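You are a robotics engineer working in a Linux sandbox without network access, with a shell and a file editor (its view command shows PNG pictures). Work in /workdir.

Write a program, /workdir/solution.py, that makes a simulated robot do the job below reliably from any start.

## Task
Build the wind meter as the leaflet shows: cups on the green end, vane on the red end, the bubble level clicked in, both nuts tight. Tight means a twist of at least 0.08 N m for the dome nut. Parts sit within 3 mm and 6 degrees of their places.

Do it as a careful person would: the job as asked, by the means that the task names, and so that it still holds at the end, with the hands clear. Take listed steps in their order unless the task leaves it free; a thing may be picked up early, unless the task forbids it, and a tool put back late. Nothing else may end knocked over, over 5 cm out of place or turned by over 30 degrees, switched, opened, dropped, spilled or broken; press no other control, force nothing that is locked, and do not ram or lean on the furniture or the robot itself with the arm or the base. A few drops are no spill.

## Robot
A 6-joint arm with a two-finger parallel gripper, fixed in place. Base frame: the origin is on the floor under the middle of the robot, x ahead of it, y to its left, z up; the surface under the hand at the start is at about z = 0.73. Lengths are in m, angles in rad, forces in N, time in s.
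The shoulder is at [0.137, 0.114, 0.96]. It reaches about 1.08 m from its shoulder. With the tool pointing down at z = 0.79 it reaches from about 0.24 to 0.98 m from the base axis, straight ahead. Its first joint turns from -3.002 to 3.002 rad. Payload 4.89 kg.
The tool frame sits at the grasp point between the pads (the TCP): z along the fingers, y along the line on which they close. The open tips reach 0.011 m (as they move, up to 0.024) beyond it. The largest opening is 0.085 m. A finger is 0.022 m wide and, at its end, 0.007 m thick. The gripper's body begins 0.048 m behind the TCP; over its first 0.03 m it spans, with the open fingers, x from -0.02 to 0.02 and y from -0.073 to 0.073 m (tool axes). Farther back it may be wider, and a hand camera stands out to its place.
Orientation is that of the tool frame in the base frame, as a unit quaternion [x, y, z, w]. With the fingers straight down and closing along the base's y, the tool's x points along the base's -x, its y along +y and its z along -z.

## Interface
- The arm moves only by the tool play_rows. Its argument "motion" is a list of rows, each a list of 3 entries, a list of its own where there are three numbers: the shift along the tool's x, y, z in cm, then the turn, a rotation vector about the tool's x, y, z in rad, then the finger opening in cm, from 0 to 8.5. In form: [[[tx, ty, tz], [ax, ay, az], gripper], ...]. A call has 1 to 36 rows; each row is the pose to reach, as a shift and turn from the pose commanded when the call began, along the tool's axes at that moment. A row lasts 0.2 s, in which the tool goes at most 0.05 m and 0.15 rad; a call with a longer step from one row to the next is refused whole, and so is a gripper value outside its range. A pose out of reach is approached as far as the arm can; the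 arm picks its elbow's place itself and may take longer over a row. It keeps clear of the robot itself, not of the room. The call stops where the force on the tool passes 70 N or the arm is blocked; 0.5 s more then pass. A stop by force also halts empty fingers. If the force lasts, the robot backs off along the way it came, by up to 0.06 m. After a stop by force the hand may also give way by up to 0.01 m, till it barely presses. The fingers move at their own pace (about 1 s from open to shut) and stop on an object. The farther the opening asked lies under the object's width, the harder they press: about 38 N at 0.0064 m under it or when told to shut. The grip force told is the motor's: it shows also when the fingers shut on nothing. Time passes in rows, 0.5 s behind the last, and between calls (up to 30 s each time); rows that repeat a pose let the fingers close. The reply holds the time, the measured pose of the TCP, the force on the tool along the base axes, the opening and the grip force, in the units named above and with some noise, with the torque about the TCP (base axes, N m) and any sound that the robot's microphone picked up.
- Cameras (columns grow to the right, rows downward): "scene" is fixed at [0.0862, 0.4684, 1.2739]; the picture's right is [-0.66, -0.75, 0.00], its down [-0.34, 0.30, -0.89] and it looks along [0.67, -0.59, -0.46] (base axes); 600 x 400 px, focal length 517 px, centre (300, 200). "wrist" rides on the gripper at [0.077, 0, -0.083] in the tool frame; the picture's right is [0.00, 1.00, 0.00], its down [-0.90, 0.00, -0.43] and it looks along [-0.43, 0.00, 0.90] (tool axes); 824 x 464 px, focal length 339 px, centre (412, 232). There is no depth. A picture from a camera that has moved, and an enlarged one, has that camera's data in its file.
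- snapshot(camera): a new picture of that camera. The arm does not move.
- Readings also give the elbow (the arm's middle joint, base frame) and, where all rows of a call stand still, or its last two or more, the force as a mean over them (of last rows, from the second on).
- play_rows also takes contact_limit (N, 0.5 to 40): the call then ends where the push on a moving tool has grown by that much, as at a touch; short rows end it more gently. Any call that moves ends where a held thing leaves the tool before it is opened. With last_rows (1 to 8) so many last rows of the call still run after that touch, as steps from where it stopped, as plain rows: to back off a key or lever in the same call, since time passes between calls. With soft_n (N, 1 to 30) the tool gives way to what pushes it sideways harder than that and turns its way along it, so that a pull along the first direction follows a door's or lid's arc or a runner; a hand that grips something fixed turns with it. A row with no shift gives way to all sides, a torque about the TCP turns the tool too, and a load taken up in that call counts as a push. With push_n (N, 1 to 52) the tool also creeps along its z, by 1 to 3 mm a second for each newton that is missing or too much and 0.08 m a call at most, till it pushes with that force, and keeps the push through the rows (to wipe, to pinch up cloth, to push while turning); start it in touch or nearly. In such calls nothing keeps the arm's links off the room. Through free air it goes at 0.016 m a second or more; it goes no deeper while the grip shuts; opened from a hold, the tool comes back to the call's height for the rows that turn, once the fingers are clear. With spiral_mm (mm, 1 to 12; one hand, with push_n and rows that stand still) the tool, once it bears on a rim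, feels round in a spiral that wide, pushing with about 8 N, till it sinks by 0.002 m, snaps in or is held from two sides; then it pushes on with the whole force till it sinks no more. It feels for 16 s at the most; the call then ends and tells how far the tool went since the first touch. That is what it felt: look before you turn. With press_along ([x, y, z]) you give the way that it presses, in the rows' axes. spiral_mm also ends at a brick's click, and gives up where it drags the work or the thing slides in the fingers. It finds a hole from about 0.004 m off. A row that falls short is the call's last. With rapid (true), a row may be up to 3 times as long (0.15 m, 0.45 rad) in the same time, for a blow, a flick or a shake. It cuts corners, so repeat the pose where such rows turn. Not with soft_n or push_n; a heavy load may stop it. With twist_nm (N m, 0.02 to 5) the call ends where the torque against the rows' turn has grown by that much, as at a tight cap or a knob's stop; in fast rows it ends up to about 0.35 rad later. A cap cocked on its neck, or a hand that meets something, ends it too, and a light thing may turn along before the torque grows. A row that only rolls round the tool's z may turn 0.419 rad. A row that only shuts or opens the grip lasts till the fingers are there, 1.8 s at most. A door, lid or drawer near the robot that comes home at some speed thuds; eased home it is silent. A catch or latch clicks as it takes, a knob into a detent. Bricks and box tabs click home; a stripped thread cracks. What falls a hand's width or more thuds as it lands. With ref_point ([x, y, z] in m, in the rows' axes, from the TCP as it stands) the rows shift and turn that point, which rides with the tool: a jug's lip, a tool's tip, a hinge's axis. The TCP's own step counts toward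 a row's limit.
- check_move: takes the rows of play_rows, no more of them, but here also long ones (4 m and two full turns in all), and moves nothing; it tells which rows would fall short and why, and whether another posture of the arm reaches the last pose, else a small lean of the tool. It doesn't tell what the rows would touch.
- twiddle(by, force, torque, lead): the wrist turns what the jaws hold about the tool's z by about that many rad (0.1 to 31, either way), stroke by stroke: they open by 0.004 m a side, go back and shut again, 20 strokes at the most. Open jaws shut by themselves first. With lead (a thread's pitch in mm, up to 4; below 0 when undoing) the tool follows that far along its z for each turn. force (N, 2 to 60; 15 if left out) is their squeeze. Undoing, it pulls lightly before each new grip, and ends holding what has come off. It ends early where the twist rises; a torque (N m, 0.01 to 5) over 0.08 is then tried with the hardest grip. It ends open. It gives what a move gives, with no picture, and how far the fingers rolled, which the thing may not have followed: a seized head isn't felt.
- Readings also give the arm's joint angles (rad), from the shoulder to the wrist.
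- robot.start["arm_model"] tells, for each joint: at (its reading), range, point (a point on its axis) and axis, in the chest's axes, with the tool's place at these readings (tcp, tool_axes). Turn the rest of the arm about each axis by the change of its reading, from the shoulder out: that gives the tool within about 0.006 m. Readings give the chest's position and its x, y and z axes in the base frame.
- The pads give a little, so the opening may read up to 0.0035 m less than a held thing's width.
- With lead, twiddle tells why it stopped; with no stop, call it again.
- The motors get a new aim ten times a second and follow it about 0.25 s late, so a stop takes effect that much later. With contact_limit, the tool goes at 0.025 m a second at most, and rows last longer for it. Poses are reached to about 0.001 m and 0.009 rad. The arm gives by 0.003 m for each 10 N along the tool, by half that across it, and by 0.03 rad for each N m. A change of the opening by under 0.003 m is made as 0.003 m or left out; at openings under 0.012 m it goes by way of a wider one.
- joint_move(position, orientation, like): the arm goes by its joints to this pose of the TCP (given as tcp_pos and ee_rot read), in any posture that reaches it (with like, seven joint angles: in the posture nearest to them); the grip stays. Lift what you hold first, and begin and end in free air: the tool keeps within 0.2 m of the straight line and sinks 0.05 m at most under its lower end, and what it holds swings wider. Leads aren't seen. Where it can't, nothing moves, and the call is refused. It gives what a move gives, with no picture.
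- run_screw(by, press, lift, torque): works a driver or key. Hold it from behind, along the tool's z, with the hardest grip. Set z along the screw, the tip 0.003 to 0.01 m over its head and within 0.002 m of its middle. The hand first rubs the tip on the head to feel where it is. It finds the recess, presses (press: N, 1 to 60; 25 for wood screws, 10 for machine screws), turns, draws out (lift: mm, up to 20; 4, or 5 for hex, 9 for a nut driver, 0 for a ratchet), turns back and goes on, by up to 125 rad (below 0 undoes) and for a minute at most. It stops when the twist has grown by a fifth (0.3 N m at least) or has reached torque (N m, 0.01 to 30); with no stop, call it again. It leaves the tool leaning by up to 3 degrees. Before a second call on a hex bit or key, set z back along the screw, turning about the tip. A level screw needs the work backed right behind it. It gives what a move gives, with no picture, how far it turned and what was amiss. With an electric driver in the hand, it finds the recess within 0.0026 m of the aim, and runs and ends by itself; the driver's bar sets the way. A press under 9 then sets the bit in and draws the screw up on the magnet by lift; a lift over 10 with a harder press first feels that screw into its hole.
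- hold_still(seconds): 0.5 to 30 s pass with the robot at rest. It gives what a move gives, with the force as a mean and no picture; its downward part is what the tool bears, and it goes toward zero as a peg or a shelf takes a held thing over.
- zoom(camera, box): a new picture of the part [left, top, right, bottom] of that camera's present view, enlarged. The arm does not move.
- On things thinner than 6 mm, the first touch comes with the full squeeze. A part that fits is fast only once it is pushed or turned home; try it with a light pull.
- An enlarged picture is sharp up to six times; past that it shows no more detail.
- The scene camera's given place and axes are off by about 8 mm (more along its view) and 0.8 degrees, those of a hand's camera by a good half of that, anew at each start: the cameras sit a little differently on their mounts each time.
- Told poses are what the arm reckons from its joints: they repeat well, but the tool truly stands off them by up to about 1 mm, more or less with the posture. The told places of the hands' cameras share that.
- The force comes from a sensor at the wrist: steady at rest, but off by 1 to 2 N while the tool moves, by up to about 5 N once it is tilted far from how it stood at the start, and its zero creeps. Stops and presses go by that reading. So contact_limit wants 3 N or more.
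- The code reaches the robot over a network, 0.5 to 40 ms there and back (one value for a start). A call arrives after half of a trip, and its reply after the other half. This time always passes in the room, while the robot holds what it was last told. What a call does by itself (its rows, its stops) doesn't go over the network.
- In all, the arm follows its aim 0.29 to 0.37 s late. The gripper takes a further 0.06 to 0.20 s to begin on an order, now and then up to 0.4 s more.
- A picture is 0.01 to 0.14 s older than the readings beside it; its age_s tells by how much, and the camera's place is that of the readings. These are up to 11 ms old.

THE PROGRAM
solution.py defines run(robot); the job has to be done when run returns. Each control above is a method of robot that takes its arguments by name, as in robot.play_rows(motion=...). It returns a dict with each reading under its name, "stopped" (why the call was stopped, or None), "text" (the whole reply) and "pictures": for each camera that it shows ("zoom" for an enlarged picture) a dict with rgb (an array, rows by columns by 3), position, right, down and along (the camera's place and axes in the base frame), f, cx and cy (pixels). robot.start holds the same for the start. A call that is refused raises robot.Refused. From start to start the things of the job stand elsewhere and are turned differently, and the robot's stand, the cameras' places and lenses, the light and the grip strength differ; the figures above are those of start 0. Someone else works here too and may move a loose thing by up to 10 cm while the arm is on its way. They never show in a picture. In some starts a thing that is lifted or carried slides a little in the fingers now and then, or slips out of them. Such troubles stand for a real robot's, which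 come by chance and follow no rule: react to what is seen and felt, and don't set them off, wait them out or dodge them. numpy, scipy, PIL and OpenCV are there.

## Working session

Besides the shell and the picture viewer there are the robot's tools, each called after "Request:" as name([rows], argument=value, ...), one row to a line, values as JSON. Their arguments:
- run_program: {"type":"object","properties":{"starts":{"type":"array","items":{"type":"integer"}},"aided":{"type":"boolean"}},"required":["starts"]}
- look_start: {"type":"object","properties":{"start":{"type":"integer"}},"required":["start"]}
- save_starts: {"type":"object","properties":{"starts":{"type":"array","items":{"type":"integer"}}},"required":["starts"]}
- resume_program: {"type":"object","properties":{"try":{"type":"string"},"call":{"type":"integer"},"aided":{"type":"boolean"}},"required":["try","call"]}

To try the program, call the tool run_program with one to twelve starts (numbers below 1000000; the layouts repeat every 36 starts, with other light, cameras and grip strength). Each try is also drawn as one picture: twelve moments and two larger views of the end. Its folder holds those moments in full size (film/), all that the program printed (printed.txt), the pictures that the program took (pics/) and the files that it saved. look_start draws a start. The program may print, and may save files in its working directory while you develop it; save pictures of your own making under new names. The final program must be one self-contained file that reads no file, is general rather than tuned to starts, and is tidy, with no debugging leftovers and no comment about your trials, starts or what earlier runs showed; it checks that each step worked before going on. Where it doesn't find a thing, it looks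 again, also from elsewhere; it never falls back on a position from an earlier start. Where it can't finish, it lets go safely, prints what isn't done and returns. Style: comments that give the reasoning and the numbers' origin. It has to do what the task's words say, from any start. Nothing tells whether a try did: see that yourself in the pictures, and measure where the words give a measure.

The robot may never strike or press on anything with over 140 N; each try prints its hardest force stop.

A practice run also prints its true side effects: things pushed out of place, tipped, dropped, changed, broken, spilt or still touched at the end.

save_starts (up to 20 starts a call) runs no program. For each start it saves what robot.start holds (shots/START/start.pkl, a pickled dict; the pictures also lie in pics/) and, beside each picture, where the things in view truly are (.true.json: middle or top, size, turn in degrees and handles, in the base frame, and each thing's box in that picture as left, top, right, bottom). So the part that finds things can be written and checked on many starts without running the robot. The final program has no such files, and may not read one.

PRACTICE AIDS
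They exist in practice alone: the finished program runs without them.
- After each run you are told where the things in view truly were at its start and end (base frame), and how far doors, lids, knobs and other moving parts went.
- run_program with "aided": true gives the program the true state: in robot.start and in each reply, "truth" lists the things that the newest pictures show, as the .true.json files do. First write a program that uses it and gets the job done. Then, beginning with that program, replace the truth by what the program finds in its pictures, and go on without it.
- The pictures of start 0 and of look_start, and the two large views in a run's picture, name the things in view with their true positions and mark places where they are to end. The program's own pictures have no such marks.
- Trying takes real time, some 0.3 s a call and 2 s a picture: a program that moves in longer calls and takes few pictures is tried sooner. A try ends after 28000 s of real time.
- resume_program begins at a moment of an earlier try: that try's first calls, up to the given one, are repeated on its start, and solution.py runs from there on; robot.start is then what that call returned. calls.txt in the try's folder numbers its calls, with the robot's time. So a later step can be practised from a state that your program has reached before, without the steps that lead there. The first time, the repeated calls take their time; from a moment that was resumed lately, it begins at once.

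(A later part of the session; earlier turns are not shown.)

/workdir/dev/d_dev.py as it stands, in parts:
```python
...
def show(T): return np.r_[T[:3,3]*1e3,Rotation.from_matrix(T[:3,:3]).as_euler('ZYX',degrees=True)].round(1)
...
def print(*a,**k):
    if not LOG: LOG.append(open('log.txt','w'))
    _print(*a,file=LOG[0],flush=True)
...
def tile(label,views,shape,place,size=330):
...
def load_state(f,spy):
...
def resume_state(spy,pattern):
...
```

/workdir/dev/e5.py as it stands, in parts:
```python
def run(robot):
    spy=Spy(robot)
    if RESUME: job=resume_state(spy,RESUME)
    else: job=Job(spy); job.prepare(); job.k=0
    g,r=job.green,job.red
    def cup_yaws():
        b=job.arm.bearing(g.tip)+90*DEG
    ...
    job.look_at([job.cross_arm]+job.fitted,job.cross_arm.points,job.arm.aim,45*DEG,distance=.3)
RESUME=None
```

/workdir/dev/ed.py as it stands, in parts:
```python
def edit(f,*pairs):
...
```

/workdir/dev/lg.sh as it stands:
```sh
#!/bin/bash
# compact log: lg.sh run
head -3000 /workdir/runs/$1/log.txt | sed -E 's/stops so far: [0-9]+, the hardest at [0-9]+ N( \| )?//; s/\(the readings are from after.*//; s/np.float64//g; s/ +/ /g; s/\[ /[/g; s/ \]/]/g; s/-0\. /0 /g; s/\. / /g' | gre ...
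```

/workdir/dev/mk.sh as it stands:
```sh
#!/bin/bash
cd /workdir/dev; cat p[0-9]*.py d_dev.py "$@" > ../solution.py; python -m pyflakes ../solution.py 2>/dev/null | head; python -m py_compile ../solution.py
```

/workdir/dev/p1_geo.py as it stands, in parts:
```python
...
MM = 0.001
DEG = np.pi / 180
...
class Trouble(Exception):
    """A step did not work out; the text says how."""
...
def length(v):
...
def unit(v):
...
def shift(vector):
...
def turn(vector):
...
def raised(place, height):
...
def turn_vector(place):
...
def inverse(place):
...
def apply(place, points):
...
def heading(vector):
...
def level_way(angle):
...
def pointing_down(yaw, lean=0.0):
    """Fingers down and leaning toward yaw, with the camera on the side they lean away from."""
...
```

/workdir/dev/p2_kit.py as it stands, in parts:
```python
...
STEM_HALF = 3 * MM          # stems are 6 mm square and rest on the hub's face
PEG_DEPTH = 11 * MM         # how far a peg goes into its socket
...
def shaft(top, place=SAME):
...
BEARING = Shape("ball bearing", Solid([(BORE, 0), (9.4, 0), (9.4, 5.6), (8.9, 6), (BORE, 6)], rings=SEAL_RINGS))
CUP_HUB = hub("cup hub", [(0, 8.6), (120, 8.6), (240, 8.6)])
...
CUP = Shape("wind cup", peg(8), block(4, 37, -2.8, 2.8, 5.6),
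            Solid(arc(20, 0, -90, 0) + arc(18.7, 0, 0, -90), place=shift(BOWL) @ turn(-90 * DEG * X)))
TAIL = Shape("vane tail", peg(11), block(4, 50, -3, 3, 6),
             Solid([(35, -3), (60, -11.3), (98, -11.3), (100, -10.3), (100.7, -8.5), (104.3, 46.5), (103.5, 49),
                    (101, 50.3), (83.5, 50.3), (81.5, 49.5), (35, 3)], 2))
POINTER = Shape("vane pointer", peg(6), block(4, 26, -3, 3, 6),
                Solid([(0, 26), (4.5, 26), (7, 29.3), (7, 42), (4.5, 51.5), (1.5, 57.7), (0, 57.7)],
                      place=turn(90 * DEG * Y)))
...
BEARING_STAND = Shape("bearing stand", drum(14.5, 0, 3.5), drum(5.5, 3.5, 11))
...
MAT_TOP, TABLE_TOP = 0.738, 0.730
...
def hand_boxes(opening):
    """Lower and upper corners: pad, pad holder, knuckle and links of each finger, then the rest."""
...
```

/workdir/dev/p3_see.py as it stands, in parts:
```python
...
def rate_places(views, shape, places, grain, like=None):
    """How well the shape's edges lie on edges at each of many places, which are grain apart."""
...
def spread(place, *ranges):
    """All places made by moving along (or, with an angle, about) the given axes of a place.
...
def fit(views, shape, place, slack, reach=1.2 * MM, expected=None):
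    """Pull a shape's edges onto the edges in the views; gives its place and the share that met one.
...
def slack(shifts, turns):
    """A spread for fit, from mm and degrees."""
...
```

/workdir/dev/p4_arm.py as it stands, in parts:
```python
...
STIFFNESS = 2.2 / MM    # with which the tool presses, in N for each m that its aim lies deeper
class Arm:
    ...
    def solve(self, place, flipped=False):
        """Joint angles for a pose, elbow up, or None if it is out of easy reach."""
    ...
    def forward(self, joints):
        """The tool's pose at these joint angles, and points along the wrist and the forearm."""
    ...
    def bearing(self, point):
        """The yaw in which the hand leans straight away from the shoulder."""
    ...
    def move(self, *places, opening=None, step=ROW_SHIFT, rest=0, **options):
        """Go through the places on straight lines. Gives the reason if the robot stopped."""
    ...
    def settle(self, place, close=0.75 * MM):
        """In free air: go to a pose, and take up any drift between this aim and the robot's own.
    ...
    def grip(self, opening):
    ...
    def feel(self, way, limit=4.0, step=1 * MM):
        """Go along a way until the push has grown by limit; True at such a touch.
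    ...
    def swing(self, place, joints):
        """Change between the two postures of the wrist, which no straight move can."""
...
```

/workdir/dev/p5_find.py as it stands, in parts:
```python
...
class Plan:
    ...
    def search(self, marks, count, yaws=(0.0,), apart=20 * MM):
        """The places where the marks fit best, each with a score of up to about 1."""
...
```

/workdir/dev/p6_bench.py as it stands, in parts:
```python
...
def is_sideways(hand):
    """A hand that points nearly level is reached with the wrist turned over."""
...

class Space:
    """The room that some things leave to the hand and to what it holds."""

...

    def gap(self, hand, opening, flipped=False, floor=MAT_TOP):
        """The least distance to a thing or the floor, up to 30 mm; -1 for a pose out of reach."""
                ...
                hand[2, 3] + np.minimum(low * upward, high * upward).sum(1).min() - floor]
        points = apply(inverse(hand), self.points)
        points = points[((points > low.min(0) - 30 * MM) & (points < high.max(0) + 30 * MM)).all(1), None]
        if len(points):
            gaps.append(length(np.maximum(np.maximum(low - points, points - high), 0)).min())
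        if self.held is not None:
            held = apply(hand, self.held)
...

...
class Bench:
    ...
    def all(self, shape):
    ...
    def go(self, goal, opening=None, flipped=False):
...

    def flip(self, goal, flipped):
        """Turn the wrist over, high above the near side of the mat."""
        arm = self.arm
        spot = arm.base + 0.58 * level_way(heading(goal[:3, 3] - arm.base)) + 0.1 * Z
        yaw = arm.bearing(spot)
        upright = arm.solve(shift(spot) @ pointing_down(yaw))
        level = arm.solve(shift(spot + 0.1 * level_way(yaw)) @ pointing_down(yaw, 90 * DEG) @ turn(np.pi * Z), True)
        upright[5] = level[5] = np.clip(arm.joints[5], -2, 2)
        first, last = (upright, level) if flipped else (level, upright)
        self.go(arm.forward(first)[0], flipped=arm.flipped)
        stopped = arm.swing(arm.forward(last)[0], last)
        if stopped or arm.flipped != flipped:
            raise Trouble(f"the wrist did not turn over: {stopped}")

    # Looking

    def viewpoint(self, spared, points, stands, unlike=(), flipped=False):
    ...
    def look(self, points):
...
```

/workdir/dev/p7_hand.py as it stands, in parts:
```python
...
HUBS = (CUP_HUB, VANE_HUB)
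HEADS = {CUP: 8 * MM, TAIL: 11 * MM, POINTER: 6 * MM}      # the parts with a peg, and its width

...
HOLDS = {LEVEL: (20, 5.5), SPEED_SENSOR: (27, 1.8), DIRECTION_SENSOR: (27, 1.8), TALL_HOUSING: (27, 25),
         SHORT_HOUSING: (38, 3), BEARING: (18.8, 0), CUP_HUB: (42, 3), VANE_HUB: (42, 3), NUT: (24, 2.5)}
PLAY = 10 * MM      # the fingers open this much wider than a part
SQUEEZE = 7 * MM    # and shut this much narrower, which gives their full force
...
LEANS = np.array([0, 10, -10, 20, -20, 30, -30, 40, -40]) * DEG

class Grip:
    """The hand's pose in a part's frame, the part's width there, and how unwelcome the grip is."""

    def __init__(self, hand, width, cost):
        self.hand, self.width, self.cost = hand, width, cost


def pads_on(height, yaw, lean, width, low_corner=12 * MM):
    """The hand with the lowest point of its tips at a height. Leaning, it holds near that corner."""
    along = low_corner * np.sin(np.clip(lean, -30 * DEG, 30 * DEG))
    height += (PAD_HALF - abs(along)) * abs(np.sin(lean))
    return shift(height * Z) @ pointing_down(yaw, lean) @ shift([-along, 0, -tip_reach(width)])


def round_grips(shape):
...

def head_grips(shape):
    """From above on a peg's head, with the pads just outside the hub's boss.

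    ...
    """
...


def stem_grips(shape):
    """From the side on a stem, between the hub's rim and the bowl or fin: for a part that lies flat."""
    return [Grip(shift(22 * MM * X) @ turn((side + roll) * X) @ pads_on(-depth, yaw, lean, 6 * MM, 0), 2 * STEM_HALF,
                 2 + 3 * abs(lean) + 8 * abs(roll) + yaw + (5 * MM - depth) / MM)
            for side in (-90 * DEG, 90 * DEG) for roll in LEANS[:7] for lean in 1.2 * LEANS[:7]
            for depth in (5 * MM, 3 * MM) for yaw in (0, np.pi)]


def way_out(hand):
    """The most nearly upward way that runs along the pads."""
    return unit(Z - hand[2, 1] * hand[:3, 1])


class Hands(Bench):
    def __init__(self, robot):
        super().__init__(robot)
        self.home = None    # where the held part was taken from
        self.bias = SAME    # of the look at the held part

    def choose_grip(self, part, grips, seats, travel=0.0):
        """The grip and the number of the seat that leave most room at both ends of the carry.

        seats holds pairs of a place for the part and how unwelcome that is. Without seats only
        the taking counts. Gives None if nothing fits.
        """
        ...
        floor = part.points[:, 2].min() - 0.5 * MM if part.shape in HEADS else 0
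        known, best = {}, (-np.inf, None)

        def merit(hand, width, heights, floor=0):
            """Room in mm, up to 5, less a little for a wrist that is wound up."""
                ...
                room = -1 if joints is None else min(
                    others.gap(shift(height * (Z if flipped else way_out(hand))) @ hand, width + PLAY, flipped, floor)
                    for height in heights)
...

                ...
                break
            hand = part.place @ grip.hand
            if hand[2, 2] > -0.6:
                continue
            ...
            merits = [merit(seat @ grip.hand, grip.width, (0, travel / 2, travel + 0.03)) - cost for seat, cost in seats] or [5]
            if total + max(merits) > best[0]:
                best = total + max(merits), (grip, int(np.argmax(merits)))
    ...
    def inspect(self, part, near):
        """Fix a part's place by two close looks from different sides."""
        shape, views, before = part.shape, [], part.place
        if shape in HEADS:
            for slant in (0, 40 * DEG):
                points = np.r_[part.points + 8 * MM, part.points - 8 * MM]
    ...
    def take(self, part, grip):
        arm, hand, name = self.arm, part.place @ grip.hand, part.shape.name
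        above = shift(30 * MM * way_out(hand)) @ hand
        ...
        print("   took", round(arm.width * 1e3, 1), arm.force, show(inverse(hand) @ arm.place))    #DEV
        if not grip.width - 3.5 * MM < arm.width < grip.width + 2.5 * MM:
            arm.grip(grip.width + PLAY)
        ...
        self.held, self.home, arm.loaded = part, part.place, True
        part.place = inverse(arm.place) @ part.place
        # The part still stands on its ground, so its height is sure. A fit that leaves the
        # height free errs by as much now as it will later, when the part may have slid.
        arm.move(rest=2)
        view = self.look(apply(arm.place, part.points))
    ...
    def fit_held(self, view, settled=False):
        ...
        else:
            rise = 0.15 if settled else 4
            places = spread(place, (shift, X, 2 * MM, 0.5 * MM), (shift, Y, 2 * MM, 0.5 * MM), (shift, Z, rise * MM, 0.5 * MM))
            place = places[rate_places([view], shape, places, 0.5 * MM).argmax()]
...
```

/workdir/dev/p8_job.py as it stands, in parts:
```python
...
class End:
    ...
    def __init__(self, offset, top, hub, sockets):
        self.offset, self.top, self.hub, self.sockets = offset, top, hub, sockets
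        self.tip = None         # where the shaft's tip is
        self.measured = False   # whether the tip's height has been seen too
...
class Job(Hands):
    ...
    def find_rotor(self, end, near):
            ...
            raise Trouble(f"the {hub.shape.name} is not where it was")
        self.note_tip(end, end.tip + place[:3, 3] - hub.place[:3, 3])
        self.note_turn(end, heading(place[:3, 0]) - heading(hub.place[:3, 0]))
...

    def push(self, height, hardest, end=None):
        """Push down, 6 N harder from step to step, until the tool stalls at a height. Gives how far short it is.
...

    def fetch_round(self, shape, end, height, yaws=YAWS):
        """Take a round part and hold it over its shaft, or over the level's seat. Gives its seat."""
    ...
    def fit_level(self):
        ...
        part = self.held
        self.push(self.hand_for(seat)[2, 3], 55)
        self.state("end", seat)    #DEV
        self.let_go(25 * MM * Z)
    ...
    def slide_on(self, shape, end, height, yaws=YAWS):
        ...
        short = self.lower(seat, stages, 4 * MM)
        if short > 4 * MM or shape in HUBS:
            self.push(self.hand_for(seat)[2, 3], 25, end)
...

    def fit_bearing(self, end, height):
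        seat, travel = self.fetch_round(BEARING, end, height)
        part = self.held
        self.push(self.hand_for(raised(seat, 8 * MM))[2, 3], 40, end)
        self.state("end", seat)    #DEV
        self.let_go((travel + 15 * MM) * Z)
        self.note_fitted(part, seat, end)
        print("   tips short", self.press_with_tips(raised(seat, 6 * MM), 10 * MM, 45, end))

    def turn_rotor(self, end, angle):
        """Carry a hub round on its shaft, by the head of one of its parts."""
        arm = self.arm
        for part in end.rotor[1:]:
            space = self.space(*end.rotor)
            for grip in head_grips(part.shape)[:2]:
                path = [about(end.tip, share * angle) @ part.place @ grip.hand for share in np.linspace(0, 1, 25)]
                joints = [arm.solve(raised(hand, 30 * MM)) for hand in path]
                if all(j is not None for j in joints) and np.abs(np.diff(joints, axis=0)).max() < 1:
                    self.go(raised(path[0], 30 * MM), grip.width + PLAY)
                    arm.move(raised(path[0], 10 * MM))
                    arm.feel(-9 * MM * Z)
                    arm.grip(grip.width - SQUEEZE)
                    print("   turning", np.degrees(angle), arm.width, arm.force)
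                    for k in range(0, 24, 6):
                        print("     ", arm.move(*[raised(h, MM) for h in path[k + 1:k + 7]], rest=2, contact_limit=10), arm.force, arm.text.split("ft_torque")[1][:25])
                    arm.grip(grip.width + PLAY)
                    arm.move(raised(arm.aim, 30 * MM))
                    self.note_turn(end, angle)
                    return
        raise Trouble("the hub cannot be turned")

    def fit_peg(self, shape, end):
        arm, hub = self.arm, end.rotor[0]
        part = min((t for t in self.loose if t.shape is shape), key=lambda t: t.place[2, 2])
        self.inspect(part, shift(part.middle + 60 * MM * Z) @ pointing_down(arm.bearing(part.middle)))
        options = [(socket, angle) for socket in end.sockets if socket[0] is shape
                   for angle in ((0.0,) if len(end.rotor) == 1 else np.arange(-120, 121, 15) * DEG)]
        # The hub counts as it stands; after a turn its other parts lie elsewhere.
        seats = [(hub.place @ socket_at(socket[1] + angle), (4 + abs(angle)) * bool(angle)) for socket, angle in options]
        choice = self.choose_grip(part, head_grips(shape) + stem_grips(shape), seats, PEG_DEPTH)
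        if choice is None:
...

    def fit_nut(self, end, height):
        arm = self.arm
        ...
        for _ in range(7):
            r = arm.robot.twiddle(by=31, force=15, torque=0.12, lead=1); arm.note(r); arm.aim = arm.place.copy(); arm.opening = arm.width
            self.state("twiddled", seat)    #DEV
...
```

```bash
cd /workdir; dev/lg.sh 017_start8 150 | sed -n '/## 5 /,/## 6 /p' | awk '/^ push/{n++; if(n>6&&n<19||n>26) next} {print}' | head -40; sed -n '203,214p' runs/017_start8/calls.txt | tr '\n' ';'; echo; dev/lg.sh 017_start8 150 | sed -n '/## 7 /,/lowered/p;/## 9 /,/## 10 /p' | grep -v CONTACT; sed -n '/## 7 /,/lowered/p;/## 9 /,/## 10 /p' runs/017_start8/log.txt | grep tile | tr -s ' ' | tr '\n' ';'; ls runs/017_start8/film
```

```text
## 5 call 157 t 317.4
 grip 5.8 [0 0 24.2 180 0 180.] 12
 seen ball bearing 0.88 [703.6 106.6 749.2 0.1 0 0.] moved [-1.1 0.3 0.2 0 0 0.]
 took 18.8 [-0.11 0.76 0.78] [-0.3 0.3 0.1 0 0.1 -0.]
 gripped [0 0.6 0 0 -0.1 0.]
 bias [0 0 0 0 0 -0.]
 tip 0.95 [854.4 59.5 873.7] moved [0.25 -0.27 0.03]
 in hand [0.2 0.1 -0.6 0 -0.1 -0.] 18.8
 push 30.6 [0.22 1.12 0.4] [-0.19 0.15]
 push 29.0 [-0.19 0.65 2.66] [-0.29 0.35]
 push 29.0 [-0.87 0.77 6.77] [-0.29 0.35]
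 push 28.7 [-1.3 1.15 9.99] [-0.09 0.55]
 push 28.1 [-0.87 2.64 13.22] [0.01 0.55]
 push 27.2 [0.05 4.36 14.79] [0.01 -0.05]
 push 8.0 [-0.83 3.48 12.8] [0.41 -0.35]
 push 7.0 [0.58 5.09 12.9] [0.41 -0.45]
 push 6.1 [1.81 2.96 12.56] [0.31 -0.35]
 push 4.9 [-0.48 3.02 12.4] [0.41 -0.55]
 push 4.0 [1.94 2.61 12.65] [0.41 -0.65]
 push 2.7 [-0.37 2.75 12.97] [0.31 -0.75]
 push 1.3 [1.85 3.39 12.59] [0.01 -0.75]
 push -0.3 [-0.42 2.8 12.07] [0.41 -0.35]
 end [-0.1 -0.5 4.7 0.2 -0.1 0.1] [1.06 -0.61 -1.49]
 [211 play_rows] stopped in row 2: the force on the tool passed its limit at 88 N 
 [212 play_rows] stopped in row 3: the held thing left the tool; the commanded pose is now the measured one
 tips short 0.02655016185095138
## 6 call 254 t 446.1
203 378.7 s play_rows;204 379.9 s play_rows;205 381.4 s play_rows;206 382.7 s play_rows;207 384.7 s play_rows;208 386.8 s play_rows;209 388.1 s play_rows;210 390.1 s play_rows;211 391.0 s play_rows;212 392.3 s play_rows;213 393.6 s play_rows;214 394.9 s play_rows;
## 7 call 310 t 524.5
 grip 10.0 [0 0 25.2 -150 0 180.] 2
 seen cup hub 0.05 [640.8 218.6 737.3 -14.7 0 0.] moved [-4.6 -4.7 -0.7 11.6 0 0.]
TROUBLE the cup hub is not where it was
 again 9 of 9 []
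## 7 call 324 t 546.8
 grip 10.0 [0 0 25.2 -150 0 180.] 2
 seen cup hub 0.75 [709.8 228.9 738.3 -27.1 0 0.] moved [-0.9 -0.7 0.3 -0.2 0 0.]
 took 41.9 [0.37 0.37 0.79] [0.1 0.2 -0.1 0 0.2 -0.1]
 gripped [-0.5 0.7 -0.2 0 0 -0.]
 bias [-0.7 -0.4 0.8 0 0.1 -0.1]
 tip 0.96 [856.1 59.4 873.7] moved [1.72 -0.07 0.]
 in hand [0.1 0.3 0.1 -0.2 0.1 -0.] 41.9
 lowered [-0.6 -0.2 31.2 -0.1 0.1 -0.1] [0.64 0.21 0.75]
## 9 call 442 t 734.3
 seen vane tail 0.62 [806.7 -288.4 764.9 -89.7 -0.2 -0.] moved [0.2 -0.7 0.4 0.1 -0.2 -0.]
 grip 3.5 [13.8 0 24.4 180 -20 180.] 0
 took 6.3 [-0.36 2.07 0.5] [-0.2 0.2 -0.7 -0.3 0 -0.3]
TROUBLE the fingers missed the vane tail
 again 7 of 7 []
## 9 call 464 t 775.2
 seen vane tail 0.64 [807.3 -288.2 765 -89.2 -0.4 0.] moved [-0.1 -0.6 0.5 0.1 -0.4 0.]
 grip 3.5 [13.8 0 24.4 180 -20 180.] 0
 took 5.9 [-0.64 1.49 0.6] [0.3 0.2 -0.8 -0.1 -0.1 0.1]
TROUBLE the fingers missed the vane tail
 again 7 of 7 []
## 9 call 486 t 839.0
 seen vane tail 0.65 [808.4 -288.3 764.9 -89.9 -0.2 -0.1] moved [-0.2 -0.9 0.5 0.1 -0.2 -0.1]
 grip 3.5 [13.8 0 24.4 180 -20 180.] 0
 took 7.9 [-0.66 2 0.29] [-0.3 0.2 -0.2 -0.3 -0.1 0.2]
 gripped [-1.2 1.4 -0.5 -0.8 -1.7 -4.8]
 bias [-0.5 -0.4 2.8 0.3 3 -0.3]
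TROUBLE the vane tail is not in the hand
 again 7 of 7 []
## 10 call 509 t 902.4
 tile 37 seen; tile 38 seen; tile 39 held 0.69; tile 40 held 0.74; tile 41 tip; tile 42 held 0.74; tile 48 seen; tile 49 seen; tile 50 seen; tile 51 held 0.75; tile 52 held 0.76;00_0s.png
01_56s.png
02_123s.png
03_181s.png
04_227s.png
05_287s.png
06_358s.png
07_443s.png
08_547s.png
09_749s.png
10_978s.png
11_1208s.png
```

```bash
cd /workdir; python dev/mont.py /tmp/m.png 3 1 0 runs/017_start8/t041_0.jpg runs/017_start8/t042_0.jpg runs/017_start8/t030_0.jpg; python - <<'EOF'
from PIL import Image
import glob,json
a=Image.open('/tmp/m.png'); fs=sorted(glob.glob('/workdir/runs/017_start8/film/0[678]*.png')); print([Image.open(f).size for f in fs])
ims=[Image.open(f).convert('RGB') for f in fs[1:]]
W=Image.new('RGB',(1300,330+ims[0].size[1]*650//ims[0].size[0])); W.paste(a,(0,0))
for i,im in enumerate(ims): W.paste(im.resize((650,im.size[1]*650//im.size[0])),(650*i,330))
W.save('/tmp/m.png')
EOF
```

```text
[(640, 400), (640, 400), (640, 400)]
```

View /tmp/m.png

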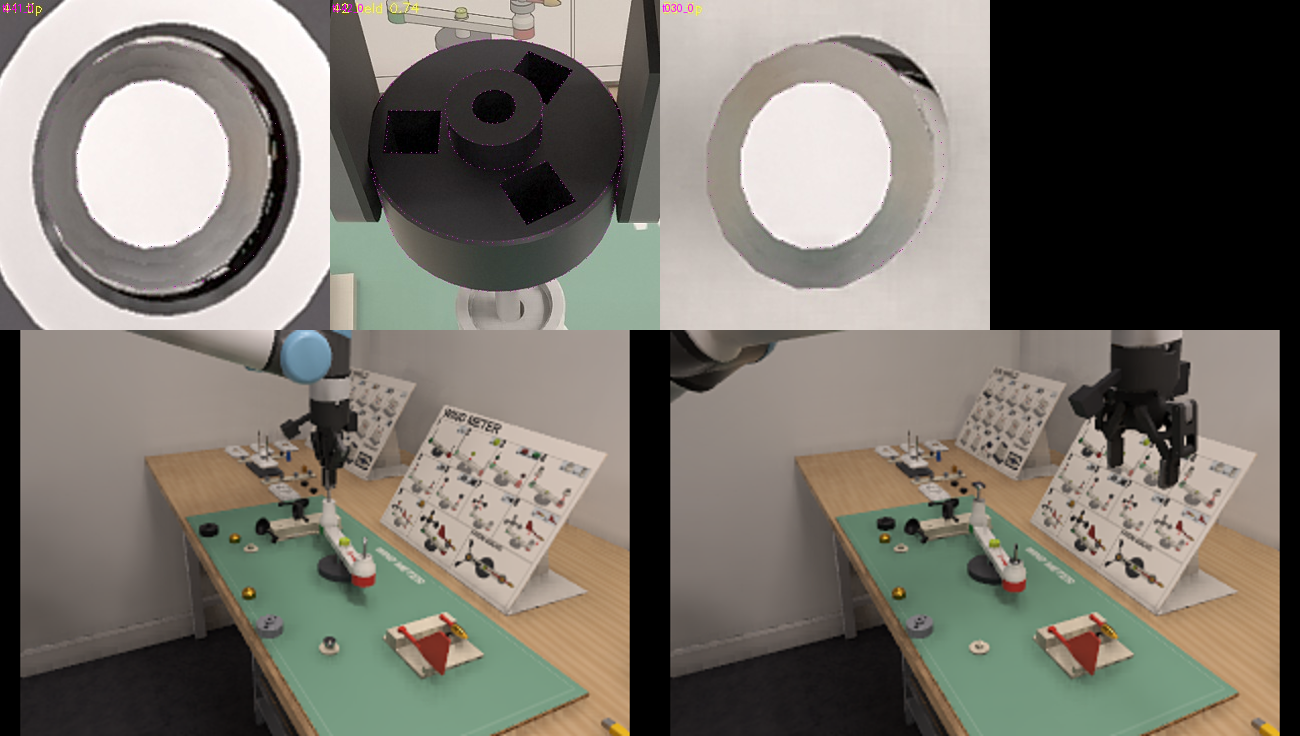

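```bash
cd /workdir; dev/lg.sh 017_start8 150 | sed -n '/## 0 /,/## 1 /p' | tail -16;  dev/lg.sh 017_start17 150 | sed -n '/## 0 /,/## 1 /p' | tail -13; dev/lg.sh 017_start17 150 | sed -n '/## 5 /,/## 7 /p' | awk '/^ push/{n++; if(n%5!=0) next} {print}' | grep -E "push|end|tips|took"; cat dev/tl.py | head -60
```

```text
 tip 0.74 [853.9 59.3 873.6] moved [-0.54 0.03 -0.04]
 tip 0.87 [817.9 -167.8 852.3] moved [-0.73 0.13 0.69]
 in hand [0 -0.7 0.1 0 0 -0.] 19.5
 push 3.9 [1.02 0.4 -0.07] [0.24 -0.52]
 push 2.8 [0.72 0.76 3.24] [0.44 -0.52]
 push 2.7 [-0.42 1.15 7.54] [0.64 -0.42]
 push 2.6 [-1.84 1.29 13.15] [0.64 -0.32]
 push 2.5 [-0.81 0.87 16.84] [0.54 -0.22]
 [59 play_rows] heard: snap
 push 1.7 [-5.14 1.05 19.84] [0.54 -0.02]
 push 1.7 [-5.45 1.04 23.33] [0.54 -0.02]
 push 0.8 [-5.3 1.02 24.48] [0.44 -0.22]
 push -1.1 [-4.49 1.01 24.86] [1.04 -0.22]
 push -1.1 [-3.36 0.15 27.58] [1.04 -0.22]
 end [0.9 -0.8 -0.9 0 -0.3 -0.1] [4.14 -1.3 0.79]
## 1 call 67 t 165.3
 push 4.8 [0.22 -0.3 -0.66] [0.08 -0.33]
 push 3.2 [0.05 -0.82 1.83] [0.18 -0.63]
 push 3.0 [-0.78 0.05 9.3] [0.28 -0.73]
 push 2.9 [-2.06 -0.73 16.29] [0.48 -0.53]
 [84 play_rows] heard: snap
 push 2.0 [-4.09 1.83 22.53] [0.18 -0.43]
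 push 1.9 [-4.69 2.76 31.3] [0.18 -0.53]
 push 0.4 [-5.82 4.06 37.41] [0.18 -0.93]
 push -0.2 [-7.2 3.58 45.46] [0.58 -1.03]
 push -0.8 [-8.8 4.81 53.86] [0.38 -1.23]
 push -1.4 [-8.77 5.5 61.9] [0.78 -1.13]
 end [-0.2 0.9 -1 0 -0.1 0.2] [0.29 -2.9 0.76]
## 1 call 93 t 236.4
 took 18.7 [0.56 -0.64 0.46] [1 0.8 1.3 0.2 -0.1 -0.3]
 push 25.8 [-4.54 4.88 17.47] [0.9 -0.34]
 push 12.9 [-5.49 8.01 19.73] [2.4 -0.74]
 push -1.1 [-5.08 6.48 18.78] [2.4 -0.94]
 end [0.7 -1.2 4.8 0 -0.4 0.1] [3.94 -2.77 0.08]
 push 6.4 [-5.66 5.9 18.29] [1.03 -0.2]
 tips short -5.26116310517466e-08
 took 18.0 [0.67 0.28 0.7] [-0.5 0.5 -0.1 0.2 -0.2 -0.3]
 push 28.1 [0.38 -0.8 -0.84] [0.64 0.24]
 push 26.7 [0.78 -2.44 10.7] [0.44 0.14]
 push 26.5 [2.79 -3.71 10.83] [0.34 0.44]
 push 26.5 [2.79 -3.37 10.67] [0.54 0.84]
 push 26.5 [2.68 -2.93 10.65] [0.54 1.04]
 push 26.5 [2.52 -2.71 10.72] [0.44 1.14]
 push 26.3 [2.42 -2.18 12.68] [0.44 1.14]
 push 26.2 [2.12 -2.18 12.66] [0.34 1.14]
 end [0 1.3 34.4 0.2 0.2 0.] [0.31 -0.81 -2.93]
 push 3.0 [5.06 -5.74 17.18] [0.12 -0.55]
 tips short -0.004426117949320019
import glob,json,pickle,time,sys,os
from PIL import Image
for f in sorted(glob.glob("/workdir/dev/p[1-8]*.py")): exec(compile(open(f).read(),f,'exec'))
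np.set_printoptions(precision=4, suppress=True, linewidth=200)
def load(f):
    d=json.load(open(f[:-4]+'.json')); d={k:(np.array(v) if isinstance(v,list) else v) for k,v in d.items()}
    d['rgb']=np.array(Image.open(f).convert('RGB')); return d
COR0=shift(np.array([-2.9213,-0.7908,-0.7435])*MM)@turn(np.array([-13.6588,3.9999,10.2507])*MM)
def zooms(run): return sorted(glob.glob(f'/workdir/runs/{run}/pics/*zoom.png'))
def draw(v,items,crop=True,size=400,gamma=.7):
    im=(255*(v.rgb/255.)**gamma).astype(np.uint8).copy(); allp=[]
    for sh,T in items:
        uv=v.project(apply(T,v.outline(sh,T,900)[0])); allp.append(uv)
    uv=np.concatenate(allp)
    if len(uv)==0: return np.zeros((size,size,3),np.uint8)
    lo,hi=uv.min(0),uv.max(0); c=(lo+hi)/2; h=(hi-lo).max()/2*1.12+5; k=size/2/h
    M=np.array([[-k,0,size/2+k*c[0]],[0,-k,size/2+k*c[1]]]); im=cv2.warpAffine(im,M,(size,size),flags=cv2.INTER_CUBIC)
    for p in uv@M[:,:2].T+M[:,2]:
        x,y=np.round(p).astype(int)
        if 0<=x<size-1 and 0<=y<size-1: im[y:y+1+(size>380),x:x+1+(size>380)]=(255,0,255)
    return im
def sheet(rows,f='/workdir/pics/m.png'):
    R=[np.hstack([np.pad(i,((0,max(j.shape[0] for j in r)-i.shape[0]),(0,4),(0,0))) for i in r]) for r in rows]
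    Image.fromarray(np.vstack([np.pad(r,((0,4),(0,max(j.shape[1] for j in R)-r.shape[1]),(0,0))) for r in R])).save(f)
def grid(tiles,n,f='/workdir/pics/m.png'): sheet([tiles[i:i+n] for i in range(0,len(tiles),n)],f)
def show(T): return np.r_[T[:3,3]*1e3,Rotation.from_matrix(T[:3,:3]).as_euler('ZYX',degrees=True)].round(2)
def sharp(vs,sh,T,sig=.2*MM):
    s=[]
    for v in vs:
        P,W=v.outline(sh,T,700)
        if len(P)<8: continue
        px=v.pixel_size(T[:3,3]); _,_,off,st=v.steps_across(apply(T,P),W@T[:3,:3].T,8)
        s.append((st**2/(st**2+FAINT**2)*np.exp(-.5*(off/max(.8,sig/px))**2)).max(1).mean())
    return np.mean(s)
def tune(make,dims,sets,sl,steps=(.5,.25,.12)):
    dims=dict(dims); Ts=[T for vs,T in sets]
    def ev(d,refit):
        sh=make(**d); tot=0; out=[]
        for (vs,_),T in zip(sets,Ts):
            if refit: T,_=fit(vs,sh,T,sl,reach=.6*MM)
            out.append(T); tot+=sharp(vs,sh,T)
        return tot/len(sets),out
    for st in steps:
        best,Ts=ev(dims,True)
        for k in dims:
            for sg in (1,-1):
                while True:
                    d=dict(dims);d[k]+=sg*st; s,t=ev(d,REFIT)
                    if s>best+1e-4: best,dims,Ts=s,d,t
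                    else: break
    print(make(**dims).name,round(best,3),{k:round(v,2) for k,v in dims.items()},[show(T) for T in Ts][:2]); return dims,Ts
REFIT=True
at=lambda x,y,z=.738,a=0: shift([x,y,z])@turn(a*DEG*Z)
class R_: pass
def start_of(s): return pickle.load(open(f'/workdir/shots/{s}/start.pkl','rb'))
def truth(s):
    out={}
    for c in ('scene','wrist'):
        for t in json.load(open(f'/workdir/shots/{s}/pics/000_{c}.true.json'))['things']: out[(t['name'],tuple(t['centre']))]=t
    return list(out.values())
```

```bash
cd /workdir/dev; python - <<'EOF'
from ed import edit
edit('p6_bench.py',
("    def flip(self, goal, flipped):", "    # Looking"),
'''    def flip(self, goal, flipped):
        """Turn the wrist over, high above the near side of the mat.

        Only the last joint but one moves, by 50 degrees, through the stretch where it is straight.
        """
        arm = self.arm
        spot = arm.base + 0.62 * level_way(heading(goal[:3, 3] - arm.base)) + 0.06 * Z
        joints = arm.solve(shift(spot) @ pointing_down(arm.bearing(spot)))
        joints[3:] = joints[3] - 45 * DEG, (25 if flipped else -25) * DEG, np.clip(arm.joints[5], -2, 2)
        self.go(arm.forward(joints)[0], flipped=arm.flipped)
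        joints[4] *= -1
        stopped = arm.swing(arm.forward(joints)[0], joints)
        if stopped or arm.flipped != flipped:
            raise Trouble(f"the wrist did not turn over: {stopped}")

''',
'''    def gap(self, hand, opening, flipped=False, floor=MAT_TOP):''','''    def gap(self, hand, opening, flipped=False, floor=MAT_TOP):''',
'''        points = apply(inverse(hand), self.points)
        points = points[((points > low.min(0) - 30 * MM) & (points < high.max(0) + 30 * MM)).all(1), None]
        if len(points):
            gaps.append(length(np.maximum(np.maximum(low - points, points - high), 0)).min())
''','''        gaps.append(hand_gap(hand, opening, self.points))
''',
'''class Space:
''','''def hand_gap(hand, opening, points):
    """The least distance from the hand to the points, up to 30 mm."""
    low, high = hand_boxes(opening)
    points = apply(inverse(hand), points)
    points = points[((points > low.min(0) - 30 * MM) & (points < high.max(0) + 30 * MM)).all(1), None]
    return length(np.maximum(np.maximum(low - points, points - high), 0)).min(initial=30 * MM)


class Space:
''')
edit('p7_hand.py',
"HEADS = {CUP: 8 * MM, TAIL: 11 * MM, POINTER: 6 * MM}      # the parts with a peg, and its width",
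"PEGGED = (CUP, TAIL, POINTER)",
("class Grip:", "def pads_on"),
'''class Grip:
    """The hand's pose in a part's frame, the part's width there, and how unwelcome the grip is.

    With a roll, the pads come at a stem askew and roll it square as they shut.
    """

    def __init__(self, hand, width, cost, roll=0.0):
        self.hand, self.width, self.cost, self.roll = hand, width, cost, turn(roll * X)

    def on(self, part):
        return part.place @ self.roll @ self.hand


''',
("def head_grips(shape):", "def way_out"),
'''def stem_grips(shape):
    """Grips with the pads flat on the stem. At yaw 0 the camera is on the peg's side and sees it.

    A part that stands in its rack or hub is held just outside the peg's head, with the tips
    level with the stem's underside. One that lies is held from the side, outside the hub's rim.
    """
    width, middle = 2 * STEM_HALF, (13 if shape is POINTER else 16) * MM
    grips = [Grip(shift(middle * X) @ pads_on(-2.3 * MM, yaw, 0, width), width, yaw + 12 * abs(roll), roll)
             for yaw in (0, np.pi) for roll in LEANS[:5]]
    return grips + [Grip(shift((middle + 6 * MM) * X) @ turn(side * X) @ pads_on(-depth, yaw, lean, width, 0), width,
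                         2 + yaw + 12 * abs(roll) + 3 * abs(lean) + (5 * MM - depth) / MM, roll)
                    for side in (-90 * DEG, 90 * DEG) for roll in LEANS[:5] for lean in 1.2 * LEANS[:7]
                    for depth in (5 * MM, 3 * MM) for yaw in (0, np.pi)]


def squared(place):
    """A stem's place in the tool frame once the pads have shut on it: flat between them, and centred."""
    face = place[:3, 1 + (abs(place[1, 2]) > abs(place[1, 1]))]
    normal = np.cross(face * np.sign(face[1]), Y)
    pivot = apply(place, -(place[0, 3] / place[0, 0]) * X)
    return shift(pivot * (1, 0, 1)) @ turn(unit(normal) * np.arcsin(length(normal))) @ shift(-pivot) @ place


''',
("    def choose_grip(self, part, grips, seats, travel=0.0):", "        known, best = {}"),
'''    def choose_grip(self, part, grips, seats=(), travel=0.0, spared=()):
        """The grip and the number of the seat that leave most room at both ends of the carry.

        seats holds pairs of a place for the part and how unwelcome that is; the spared things
        do not count there. Without seats only the taking counts. Gives None if nothing fits.
        """
        stands = [t for t in self.all(BEARING_STAND) if length((t.middle - part.middle)[:2]) < 8 * MM]
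        here, there = self.space(part, *stands, loaded=False), self.space(part, *spared, loaded=False)
        floor = part.points[:, 2].min() if part.shape in PEGGED else 0
''',
"        def merit(hand, width, heights, floor=0):", "        def merit(space, hand, width, heights, floor=0):",
"others.gap(shift(height", "space.gap(shift(height",
("            hand = part.place @ grip.hand\n            if hand[2, 2] > -0.6:", "            if total + max(merits)"),
'''            hand = grip.on(part)
            if hand[2, 2] > -0.6:
                continue
            # The last 1.5 mm are gone by feel, so a touch there does no harm.
            total = merit(here, hand, grip.width, (1.5 * MM, 0.02, 0.05), floor) - grip.cost
            if total == -np.inf or total + 5 < best[0] or hand_gap(hand, grip.width + 7 * MM, part.points) < 0.5 * MM:
                continue
            merits = [merit(there, seat @ grip.hand, grip.width, (1.5 * MM, travel / 2, travel + 0.03)) - cost
                      for seat, cost in seats] or [5]
''',
"arm, hand, name = self.arm, part.place @ grip.hand, part.shape.name", "arm, hand, name = self.arm, grip.on(part), part.shape.name",
"        if not grip.width - 3.5 * MM < arm.width < grip.width + 2.5 * MM:", "        if not grip.width - 3.5 * MM < arm.width < grip.width + (1.2 if part.shape in PEGGED else 2.5) * MM:",
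"        part.place = inverse(arm.place) @ part.place\n", "        part.place = inverse(arm.place) @ part.place\n        if part.shape in PEGGED:\n            part.place = squared(part.place)\n",
("        if shape in HEADS:\n            place, met = search([view]", "        else:\n            rise = 0.15"),
'''        if shape in PEGGED:
            # The pads leave a stem free only to slide and to turn in their own plane.
            closing = np.abs(self.held.place[1, :3]).round()
            upward = np.abs(place[2, :3]).round()
            shifts = 0.4 * closing + (1 - closing) * (np.where(upward, 0.15, 1) if settled else 1.2)
            place, met = fit([view], shape, place, slack(shifts, 0.2 + closing), 1.2 * MM if settled else 2.5 * MM)
''',
"HEADS", "PEGGED")
edit('p8_job.py', "HEADS", "PEGGED",
"        self.note_tip(end, end.tip + place[:3, 3] - hub.place[:3, 3])", "        self.note_tip(end, end.tip + (place[:3, 3] - hub.place[:3, 3]) * (1, 1, 0))",
("    def push(self, height", "    def fetch_round"),
'''    def push(self, height, hardest, end=None, until=None):
        """Push down, 2.5 mm or about 5 N at a time, until the tool is at a height or stalls near it.

        The cross arm starts to tip at 9 N on an end, 65 mm outside its foot. Aiming inward
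        holds it up by its shaft. Gives how far short the tool is, and whether the sound was heard.
        """
        arm = self.arm
        arm.move(rest=2)
        start, zero, force, inward, heard = arm.aim, arm.force[2], 0.0, np.zeros(3), False
        sag = start[2, 3] - arm.place[2, 3]
        for depth in np.arange(1, 40) * 2.5 * MM:
            before = arm.place[2, 3]
            if end:
                inward = unit((self.cross_arm.middle - end.tip) * (1, 1, 0)) * max(force - 6, 0) * 65 * MM / (before - MAT_TOP - 20 * MM)
            stopped = arm.move(shift(inward / STIFFNESS - depth * Z) @ start, step=5 * MM, rest=2)
            force, short = arm.force[2] - zero, arm.place[2, 3] - height
            heard = until is not None and until in arm.text
            print("      push %.1f" % (short / MM), arm.force, (arm.place[:2, 3] - start[:2, 3]) / MM, arm.width)    #DEV
            stalled = before - arm.place[2, 3] < 0.6 * MM and force > 8
            if stopped or heard or force > hardest or short < -3 * MM or (stalled and short < 0):
                break
        arm.move(shift((arm.place[2, 3] + sag - start[2, 3] + 0.5 * MM) * Z) @ start, step=5 * MM, rest=1)
        return short, heard

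    def press_with_tips(self, top, opening, clear, hardest, end, until=None):
        """Push on a part with the fingertips, from clear above top, whose y is the line to close on."""
        arm = self.arm
        hands = [top @ pads_on(0, yaw, lean, opening, 0) for lean in LEANS[:3] / 2 for yaw in (0, np.pi)]
        hands = [hand for hand in hands if arm.solve(raised(hand, clear + 5 * MM)) is not None]
        if not hands:
            raise Trouble("there is no room to press")
        hand = min(hands, key=lambda h: length(turn_vector(inverse(arm.aim) @ h)) + 1000 * h[2, 2])
        self.go(raised(hand, clear + 5 * MM), opening)
        arm.settle(raised(hand, clear))
        arm.feel(-(clear + 2 * MM) * Z, step=2 * MM)
        print("   tips touch", (arm.place[2, 3] - hand[2, 3]) / MM, arm.width)    #DEV
        result = self.push(hand[2, 3], hardest, end, until)
        for _ in range(2):      # the robot stops once where both tips leave the part
            if not arm.move(raised(hand, clear + 5 * MM), step=10 * MM):
                break
        return result

''',
"        self.push(self.hand_for(seat)[2, 3], 55)\n", "        self.push(self.hand_for(seat)[2, 3], 40, None, 'snap')\n",
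"        if short > 4 * MM or shape in HUBS:", "        if short > 4 * MM:",
("    def fit_bearing(self", "    def fit_nut"),
'''    def fit_bearing(self, end, height):
        arm = self.arm
        seat, travel = self.fetch_round(BEARING, end, height)
        part = self.held
        arm.move(rest=2); print("   free", arm.force)
        arm.feel(-7 * MM * Z); self.state("touch", seat)
        self.push(self.hand_for(raised(seat, travel - 2 * MM))[2, 3], 8, end); self.state("eased", seat)
        for _ in range(3):
            arm.move(raised(arm.aim, 1 * MM)); self.state("pulled", seat)
        arm.move(raised(arm.aim, -3 * MM))
        self.push(self.hand_for(raised(seat, 8 * MM))[2, 3], 40, end)
        self.state("end", seat)    #DEV
        view = self.look(apply(shift(end.tip), BEARING.skin * 2))
        places = spread(raised(seat, 20 * MM), (shift, Z, 22 * MM, 0.5 * MM), (shift, X, 2 * MM, 0.5 * MM), (shift, Y, 2 * MM, 0.5 * MM))
        best = places[rate_places([view], BEARING, places, 0.5 * MM).argmax()]
        print("   bearing seen at", show(inverse(seat) @ best)); tile("bearing", [view], BEARING, best)
        self.let_go((travel + 15 * MM) * Z)
        self.note_fitted(part, seat, end)
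        top = shift(seat[:3, 3] + 6 * MM * Z) @ turn(heading(self.cross_arm.place[:3, 1]) * Z)
        print("   tips short", self.press_with_tips(top, 10 * MM, 42 * MM, 45, end))

    def turn_rotor(self, end, angle):
        """Turn a hub on its shaft by its rim. The pads sit 6 mm toward a socket, clear of the other two."""
        arm, hub, space = self.arm, end.rotor[0], self.space(*end.rotor)
        width = HOLDS[hub.shape][0] * MM
        options = []
        for socket, yaw, lean in itertools.product(end.angles, (0, np.pi), LEANS[:5]):
            hand = hub.place @ turn(socket * Z) @ shift(6 * MM * X) @ pads_on(7 * MM, yaw, lean, width, 0)
            path = [about(hub.place[:3, 3], share * angle) @ hand for share in np.linspace(0, 1, 13)]
            joints = [arm.solve(raised(hand, 45 * MM)) for hand in path]
            if (all(j is not None for j in joints) and np.abs(np.diff(joints, axis=0)).max() < 1
                    and min(hand_gap(path[0], width + PLAY, part.points) for part in end.rotor) > 1.5 * MM
                    and min(space.gap(hand, width + PLAY) for hand in path) > 1.5 * MM):
                options.append((10 * abs(lean) + abs(joints[0][5] - arm.joints[5]), path))
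        if not options:
            raise Trouble(f"the {hub.shape.name} cannot be turned")
        path = min(options, key=lambda option: option[0])[1]
        self.go(raised(path[0], 45 * MM), width + PLAY)
        arm.move(raised(path[0], 28 * MM))
        if not arm.feel(-28 * MM * Z, step=3 * MM):
            arm.grip(width - SQUEEZE)
            stopped = arm.move(*path[1:], rest=2, twist_nm=0.3)
            print("   turned", np.degrees(angle), arm.width, arm.force, stopped)    #DEV
            self.note_turn(end, heading(arm.place[:3, 1]) - heading(path[0][:3, 1]))
            arm.grip(width + PLAY)
        arm.move(raised(arm.aim, 45 * MM), step=20 * MM)

    def fit_peg(self, shape, end):
        arm, hub = self.arm, end.rotor[0]
        part = min((t for t in self.loose if t.shape is shape), key=lambda t: t.place[2, 2])
        self.inspect(part, shift(part.middle + 60 * MM * Z) @ pointing_down(arm.bearing(part.middle)))
        options = [(socket, angle) for socket in end.sockets if socket[0] is shape for angle in np.arange(-180, 180, 15) * DEG]
        seats = [(hub.place @ socket_at(socket[1] + angle), (3 + abs(angle)) * bool(angle)) for socket, angle in options]
        # The hub may be turned first, so its parts count as seen from the socket.
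        neighbours = np.concatenate([apply(inverse(socket_at(end.angles[0])) @ socket_at(angle), other.skin)
                                     for angle in end.angles[1:] for other in {hub.shape is CUP_HUB and CUP or TAIL}])
        grips = [grip for grip in stem_grips(shape) if hand_gap(grip.hand, grip.width + PLAY, neighbours) > 3 * MM]
        choice = self.choose_grip(part, grips, seats, PEG_DEPTH, end.rotor[1:])
        if choice is None:
            raise Trouble(f"there is no room to hold the {shape.name}")
        grip, (socket, angle) = choice[0], options[choice[1]]
        if angle:
            self.turn_rotor(end, angle)
        self.take(part, grip)
        self.check_held()
        self.find_rotor(end, self.hand_for(raised(hub.place @ socket_at(socket[1]), 0.04)))
        seat = hub.place @ socket_at(socket[1])
        sideways = is_sideways(self.hand_for(seat))
        self.go(self.hand_for(raised(seat, 32 * MM)), flipped=sideways)
        self.check_held()
        arm.settle(self.hand_for(raised(seat, 15 * MM)))
        self.state("over", seat)    #DEV
        if self.lower(seat, ((-4 * MM, 1 * MM),), 7 * MM) > 2 * MM:
            self.push(self.hand_for(seat)[2, 3], 6)
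            self.state("end", seat)    #DEV
        self.check_held()
        self.let_go(*([-25 * MM * arm.aim[:3, 2]] if sideways else []), 30 * MM * Z)
        end.sockets.remove(socket)
        self.note_fitted(part, seat, end)
        for _ in range(2):
            self.inspect(part, arm.aim)
            off = inverse(seat) @ part.place
            print("   sits", show(off))
            if off[2, 3] < 1.5 * MM:
                break
            self.press_with_tips(seat @ shift([4 * MM, 0, STEM_HALF]), 0, 20 * MM, 15, end)
        part.place = seat

''',
"        self.tip = None  ", "        self.angles = [angle for _, angle in sockets]\n        self.tip = None  ",
"torque=0.12", "torque=0.13")
edit('e5.py', "    if RESUME: job=resume_state(spy,RESUME)\n", "    if RESUME:\n        job=resume_state(spy,RESUME)\n        job.green.angles=[0,120*DEG,240*DEG]; job.red.angles=[np.pi,0]\n", "RESUME=None", "RESUME='017_*/state_*.pkl'")
EOF
grep -n "HEADS" p*.py; ./mk.sh e5.py; ls ../runs/017_start8/state* ../runs/017_start0/state* | sed 's/.*runs.//' | tr '\n' ' '
cat > t13.py <<'EOF'
from tl import *
exec(open('d_dev.py').read().replace("LOG.append(open('log.txt','w'))","LOG.append(sys.stdout)"))
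class Sp: pass
def job_of(f): return load_state('/workdir/runs/'+f,Sp())
if __name__=='__main__':
  job=job_of('017_start0/state_460.pkl'); arm=job.arm
  print(arm.limits)
  spot = arm.base + 0.62 * level_way(0.) + 0.06 * Z
  j = arm.solve(shift(spot) @ pointing_down(arm.bearing(spot))); print(j)
  for b in (25,-25):
    k=j.copy(); k[3:]=j[3]-45*DEG,b*DEG,0; p=arm.forward(k)[0]; print(show(p),p[:3,2],arm.solve(p,b<0),k)
EOF
python t13.py
```

```text
017_start0/state_114.pkl 017_start0/state_139.pkl 017_start0/state_162.pkl 017_start0/state_218.pkl 017_start0/state_29.pkl 017_start0/state_296.pkl 017_start0/state_323.pkl 017_start0/state_360.pkl 017_start0/state_381.pkl 017_start0/state_391.pkl 017_start0/state_411.pkl 017_start0/state_432.pkl 017_start0/state_448.pkl 017_start0/state_460.pkl 017_start0/state_66.pkl 017_start0/state_88.pkl 017_start8/state_111.pkl 017_start8/state_134.pkl 017_start8/state_157.pkl 017_start8/state_254.pkl 017_start8/state_29.pkl 017_start8/state_310.pkl 017_start8/state_324.pkl 017_start8/state_411.pkl 017_start8/state_442.pkl 017_start8/state_464.pkl 017_start8/state_486.pkl 017_start8/state_509.pkl 017_start8/state_529.pkl 017_start8/state_544.pkl 017_start8/state_561.pkl 017_start8/state_573.pkl 017_start8/state_67.pkl 017_start8/state_89.pkl [[-2.97  2.97]
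 [-1.66  1.95]
 [ 0.03  2.86]
 [-1.15  4.76]
 [-2.97  2.97]
 [-3.05  3.05]]
[-0.22  0.3   1.53  1.84  1.57 -0.  ]
[ 628.3  236.  1119.   167.5  -45.   115. ] [-0.1   0.95 -0.3 ] [-0.22  0.3   1.53  1.05  0.44  0.  ] [-0.22  0.3   1.53  1.05  0.44  0.  ]
[ 769.5  204.8 1263.6  167.5  -45.    65. ] [0.49 0.82 0.3 ] [-0.22  0.3   1.53  1.05 -0.44  0.  ] [-0.22  0.3   1.53  1.05 -0.44  0.  ]
```

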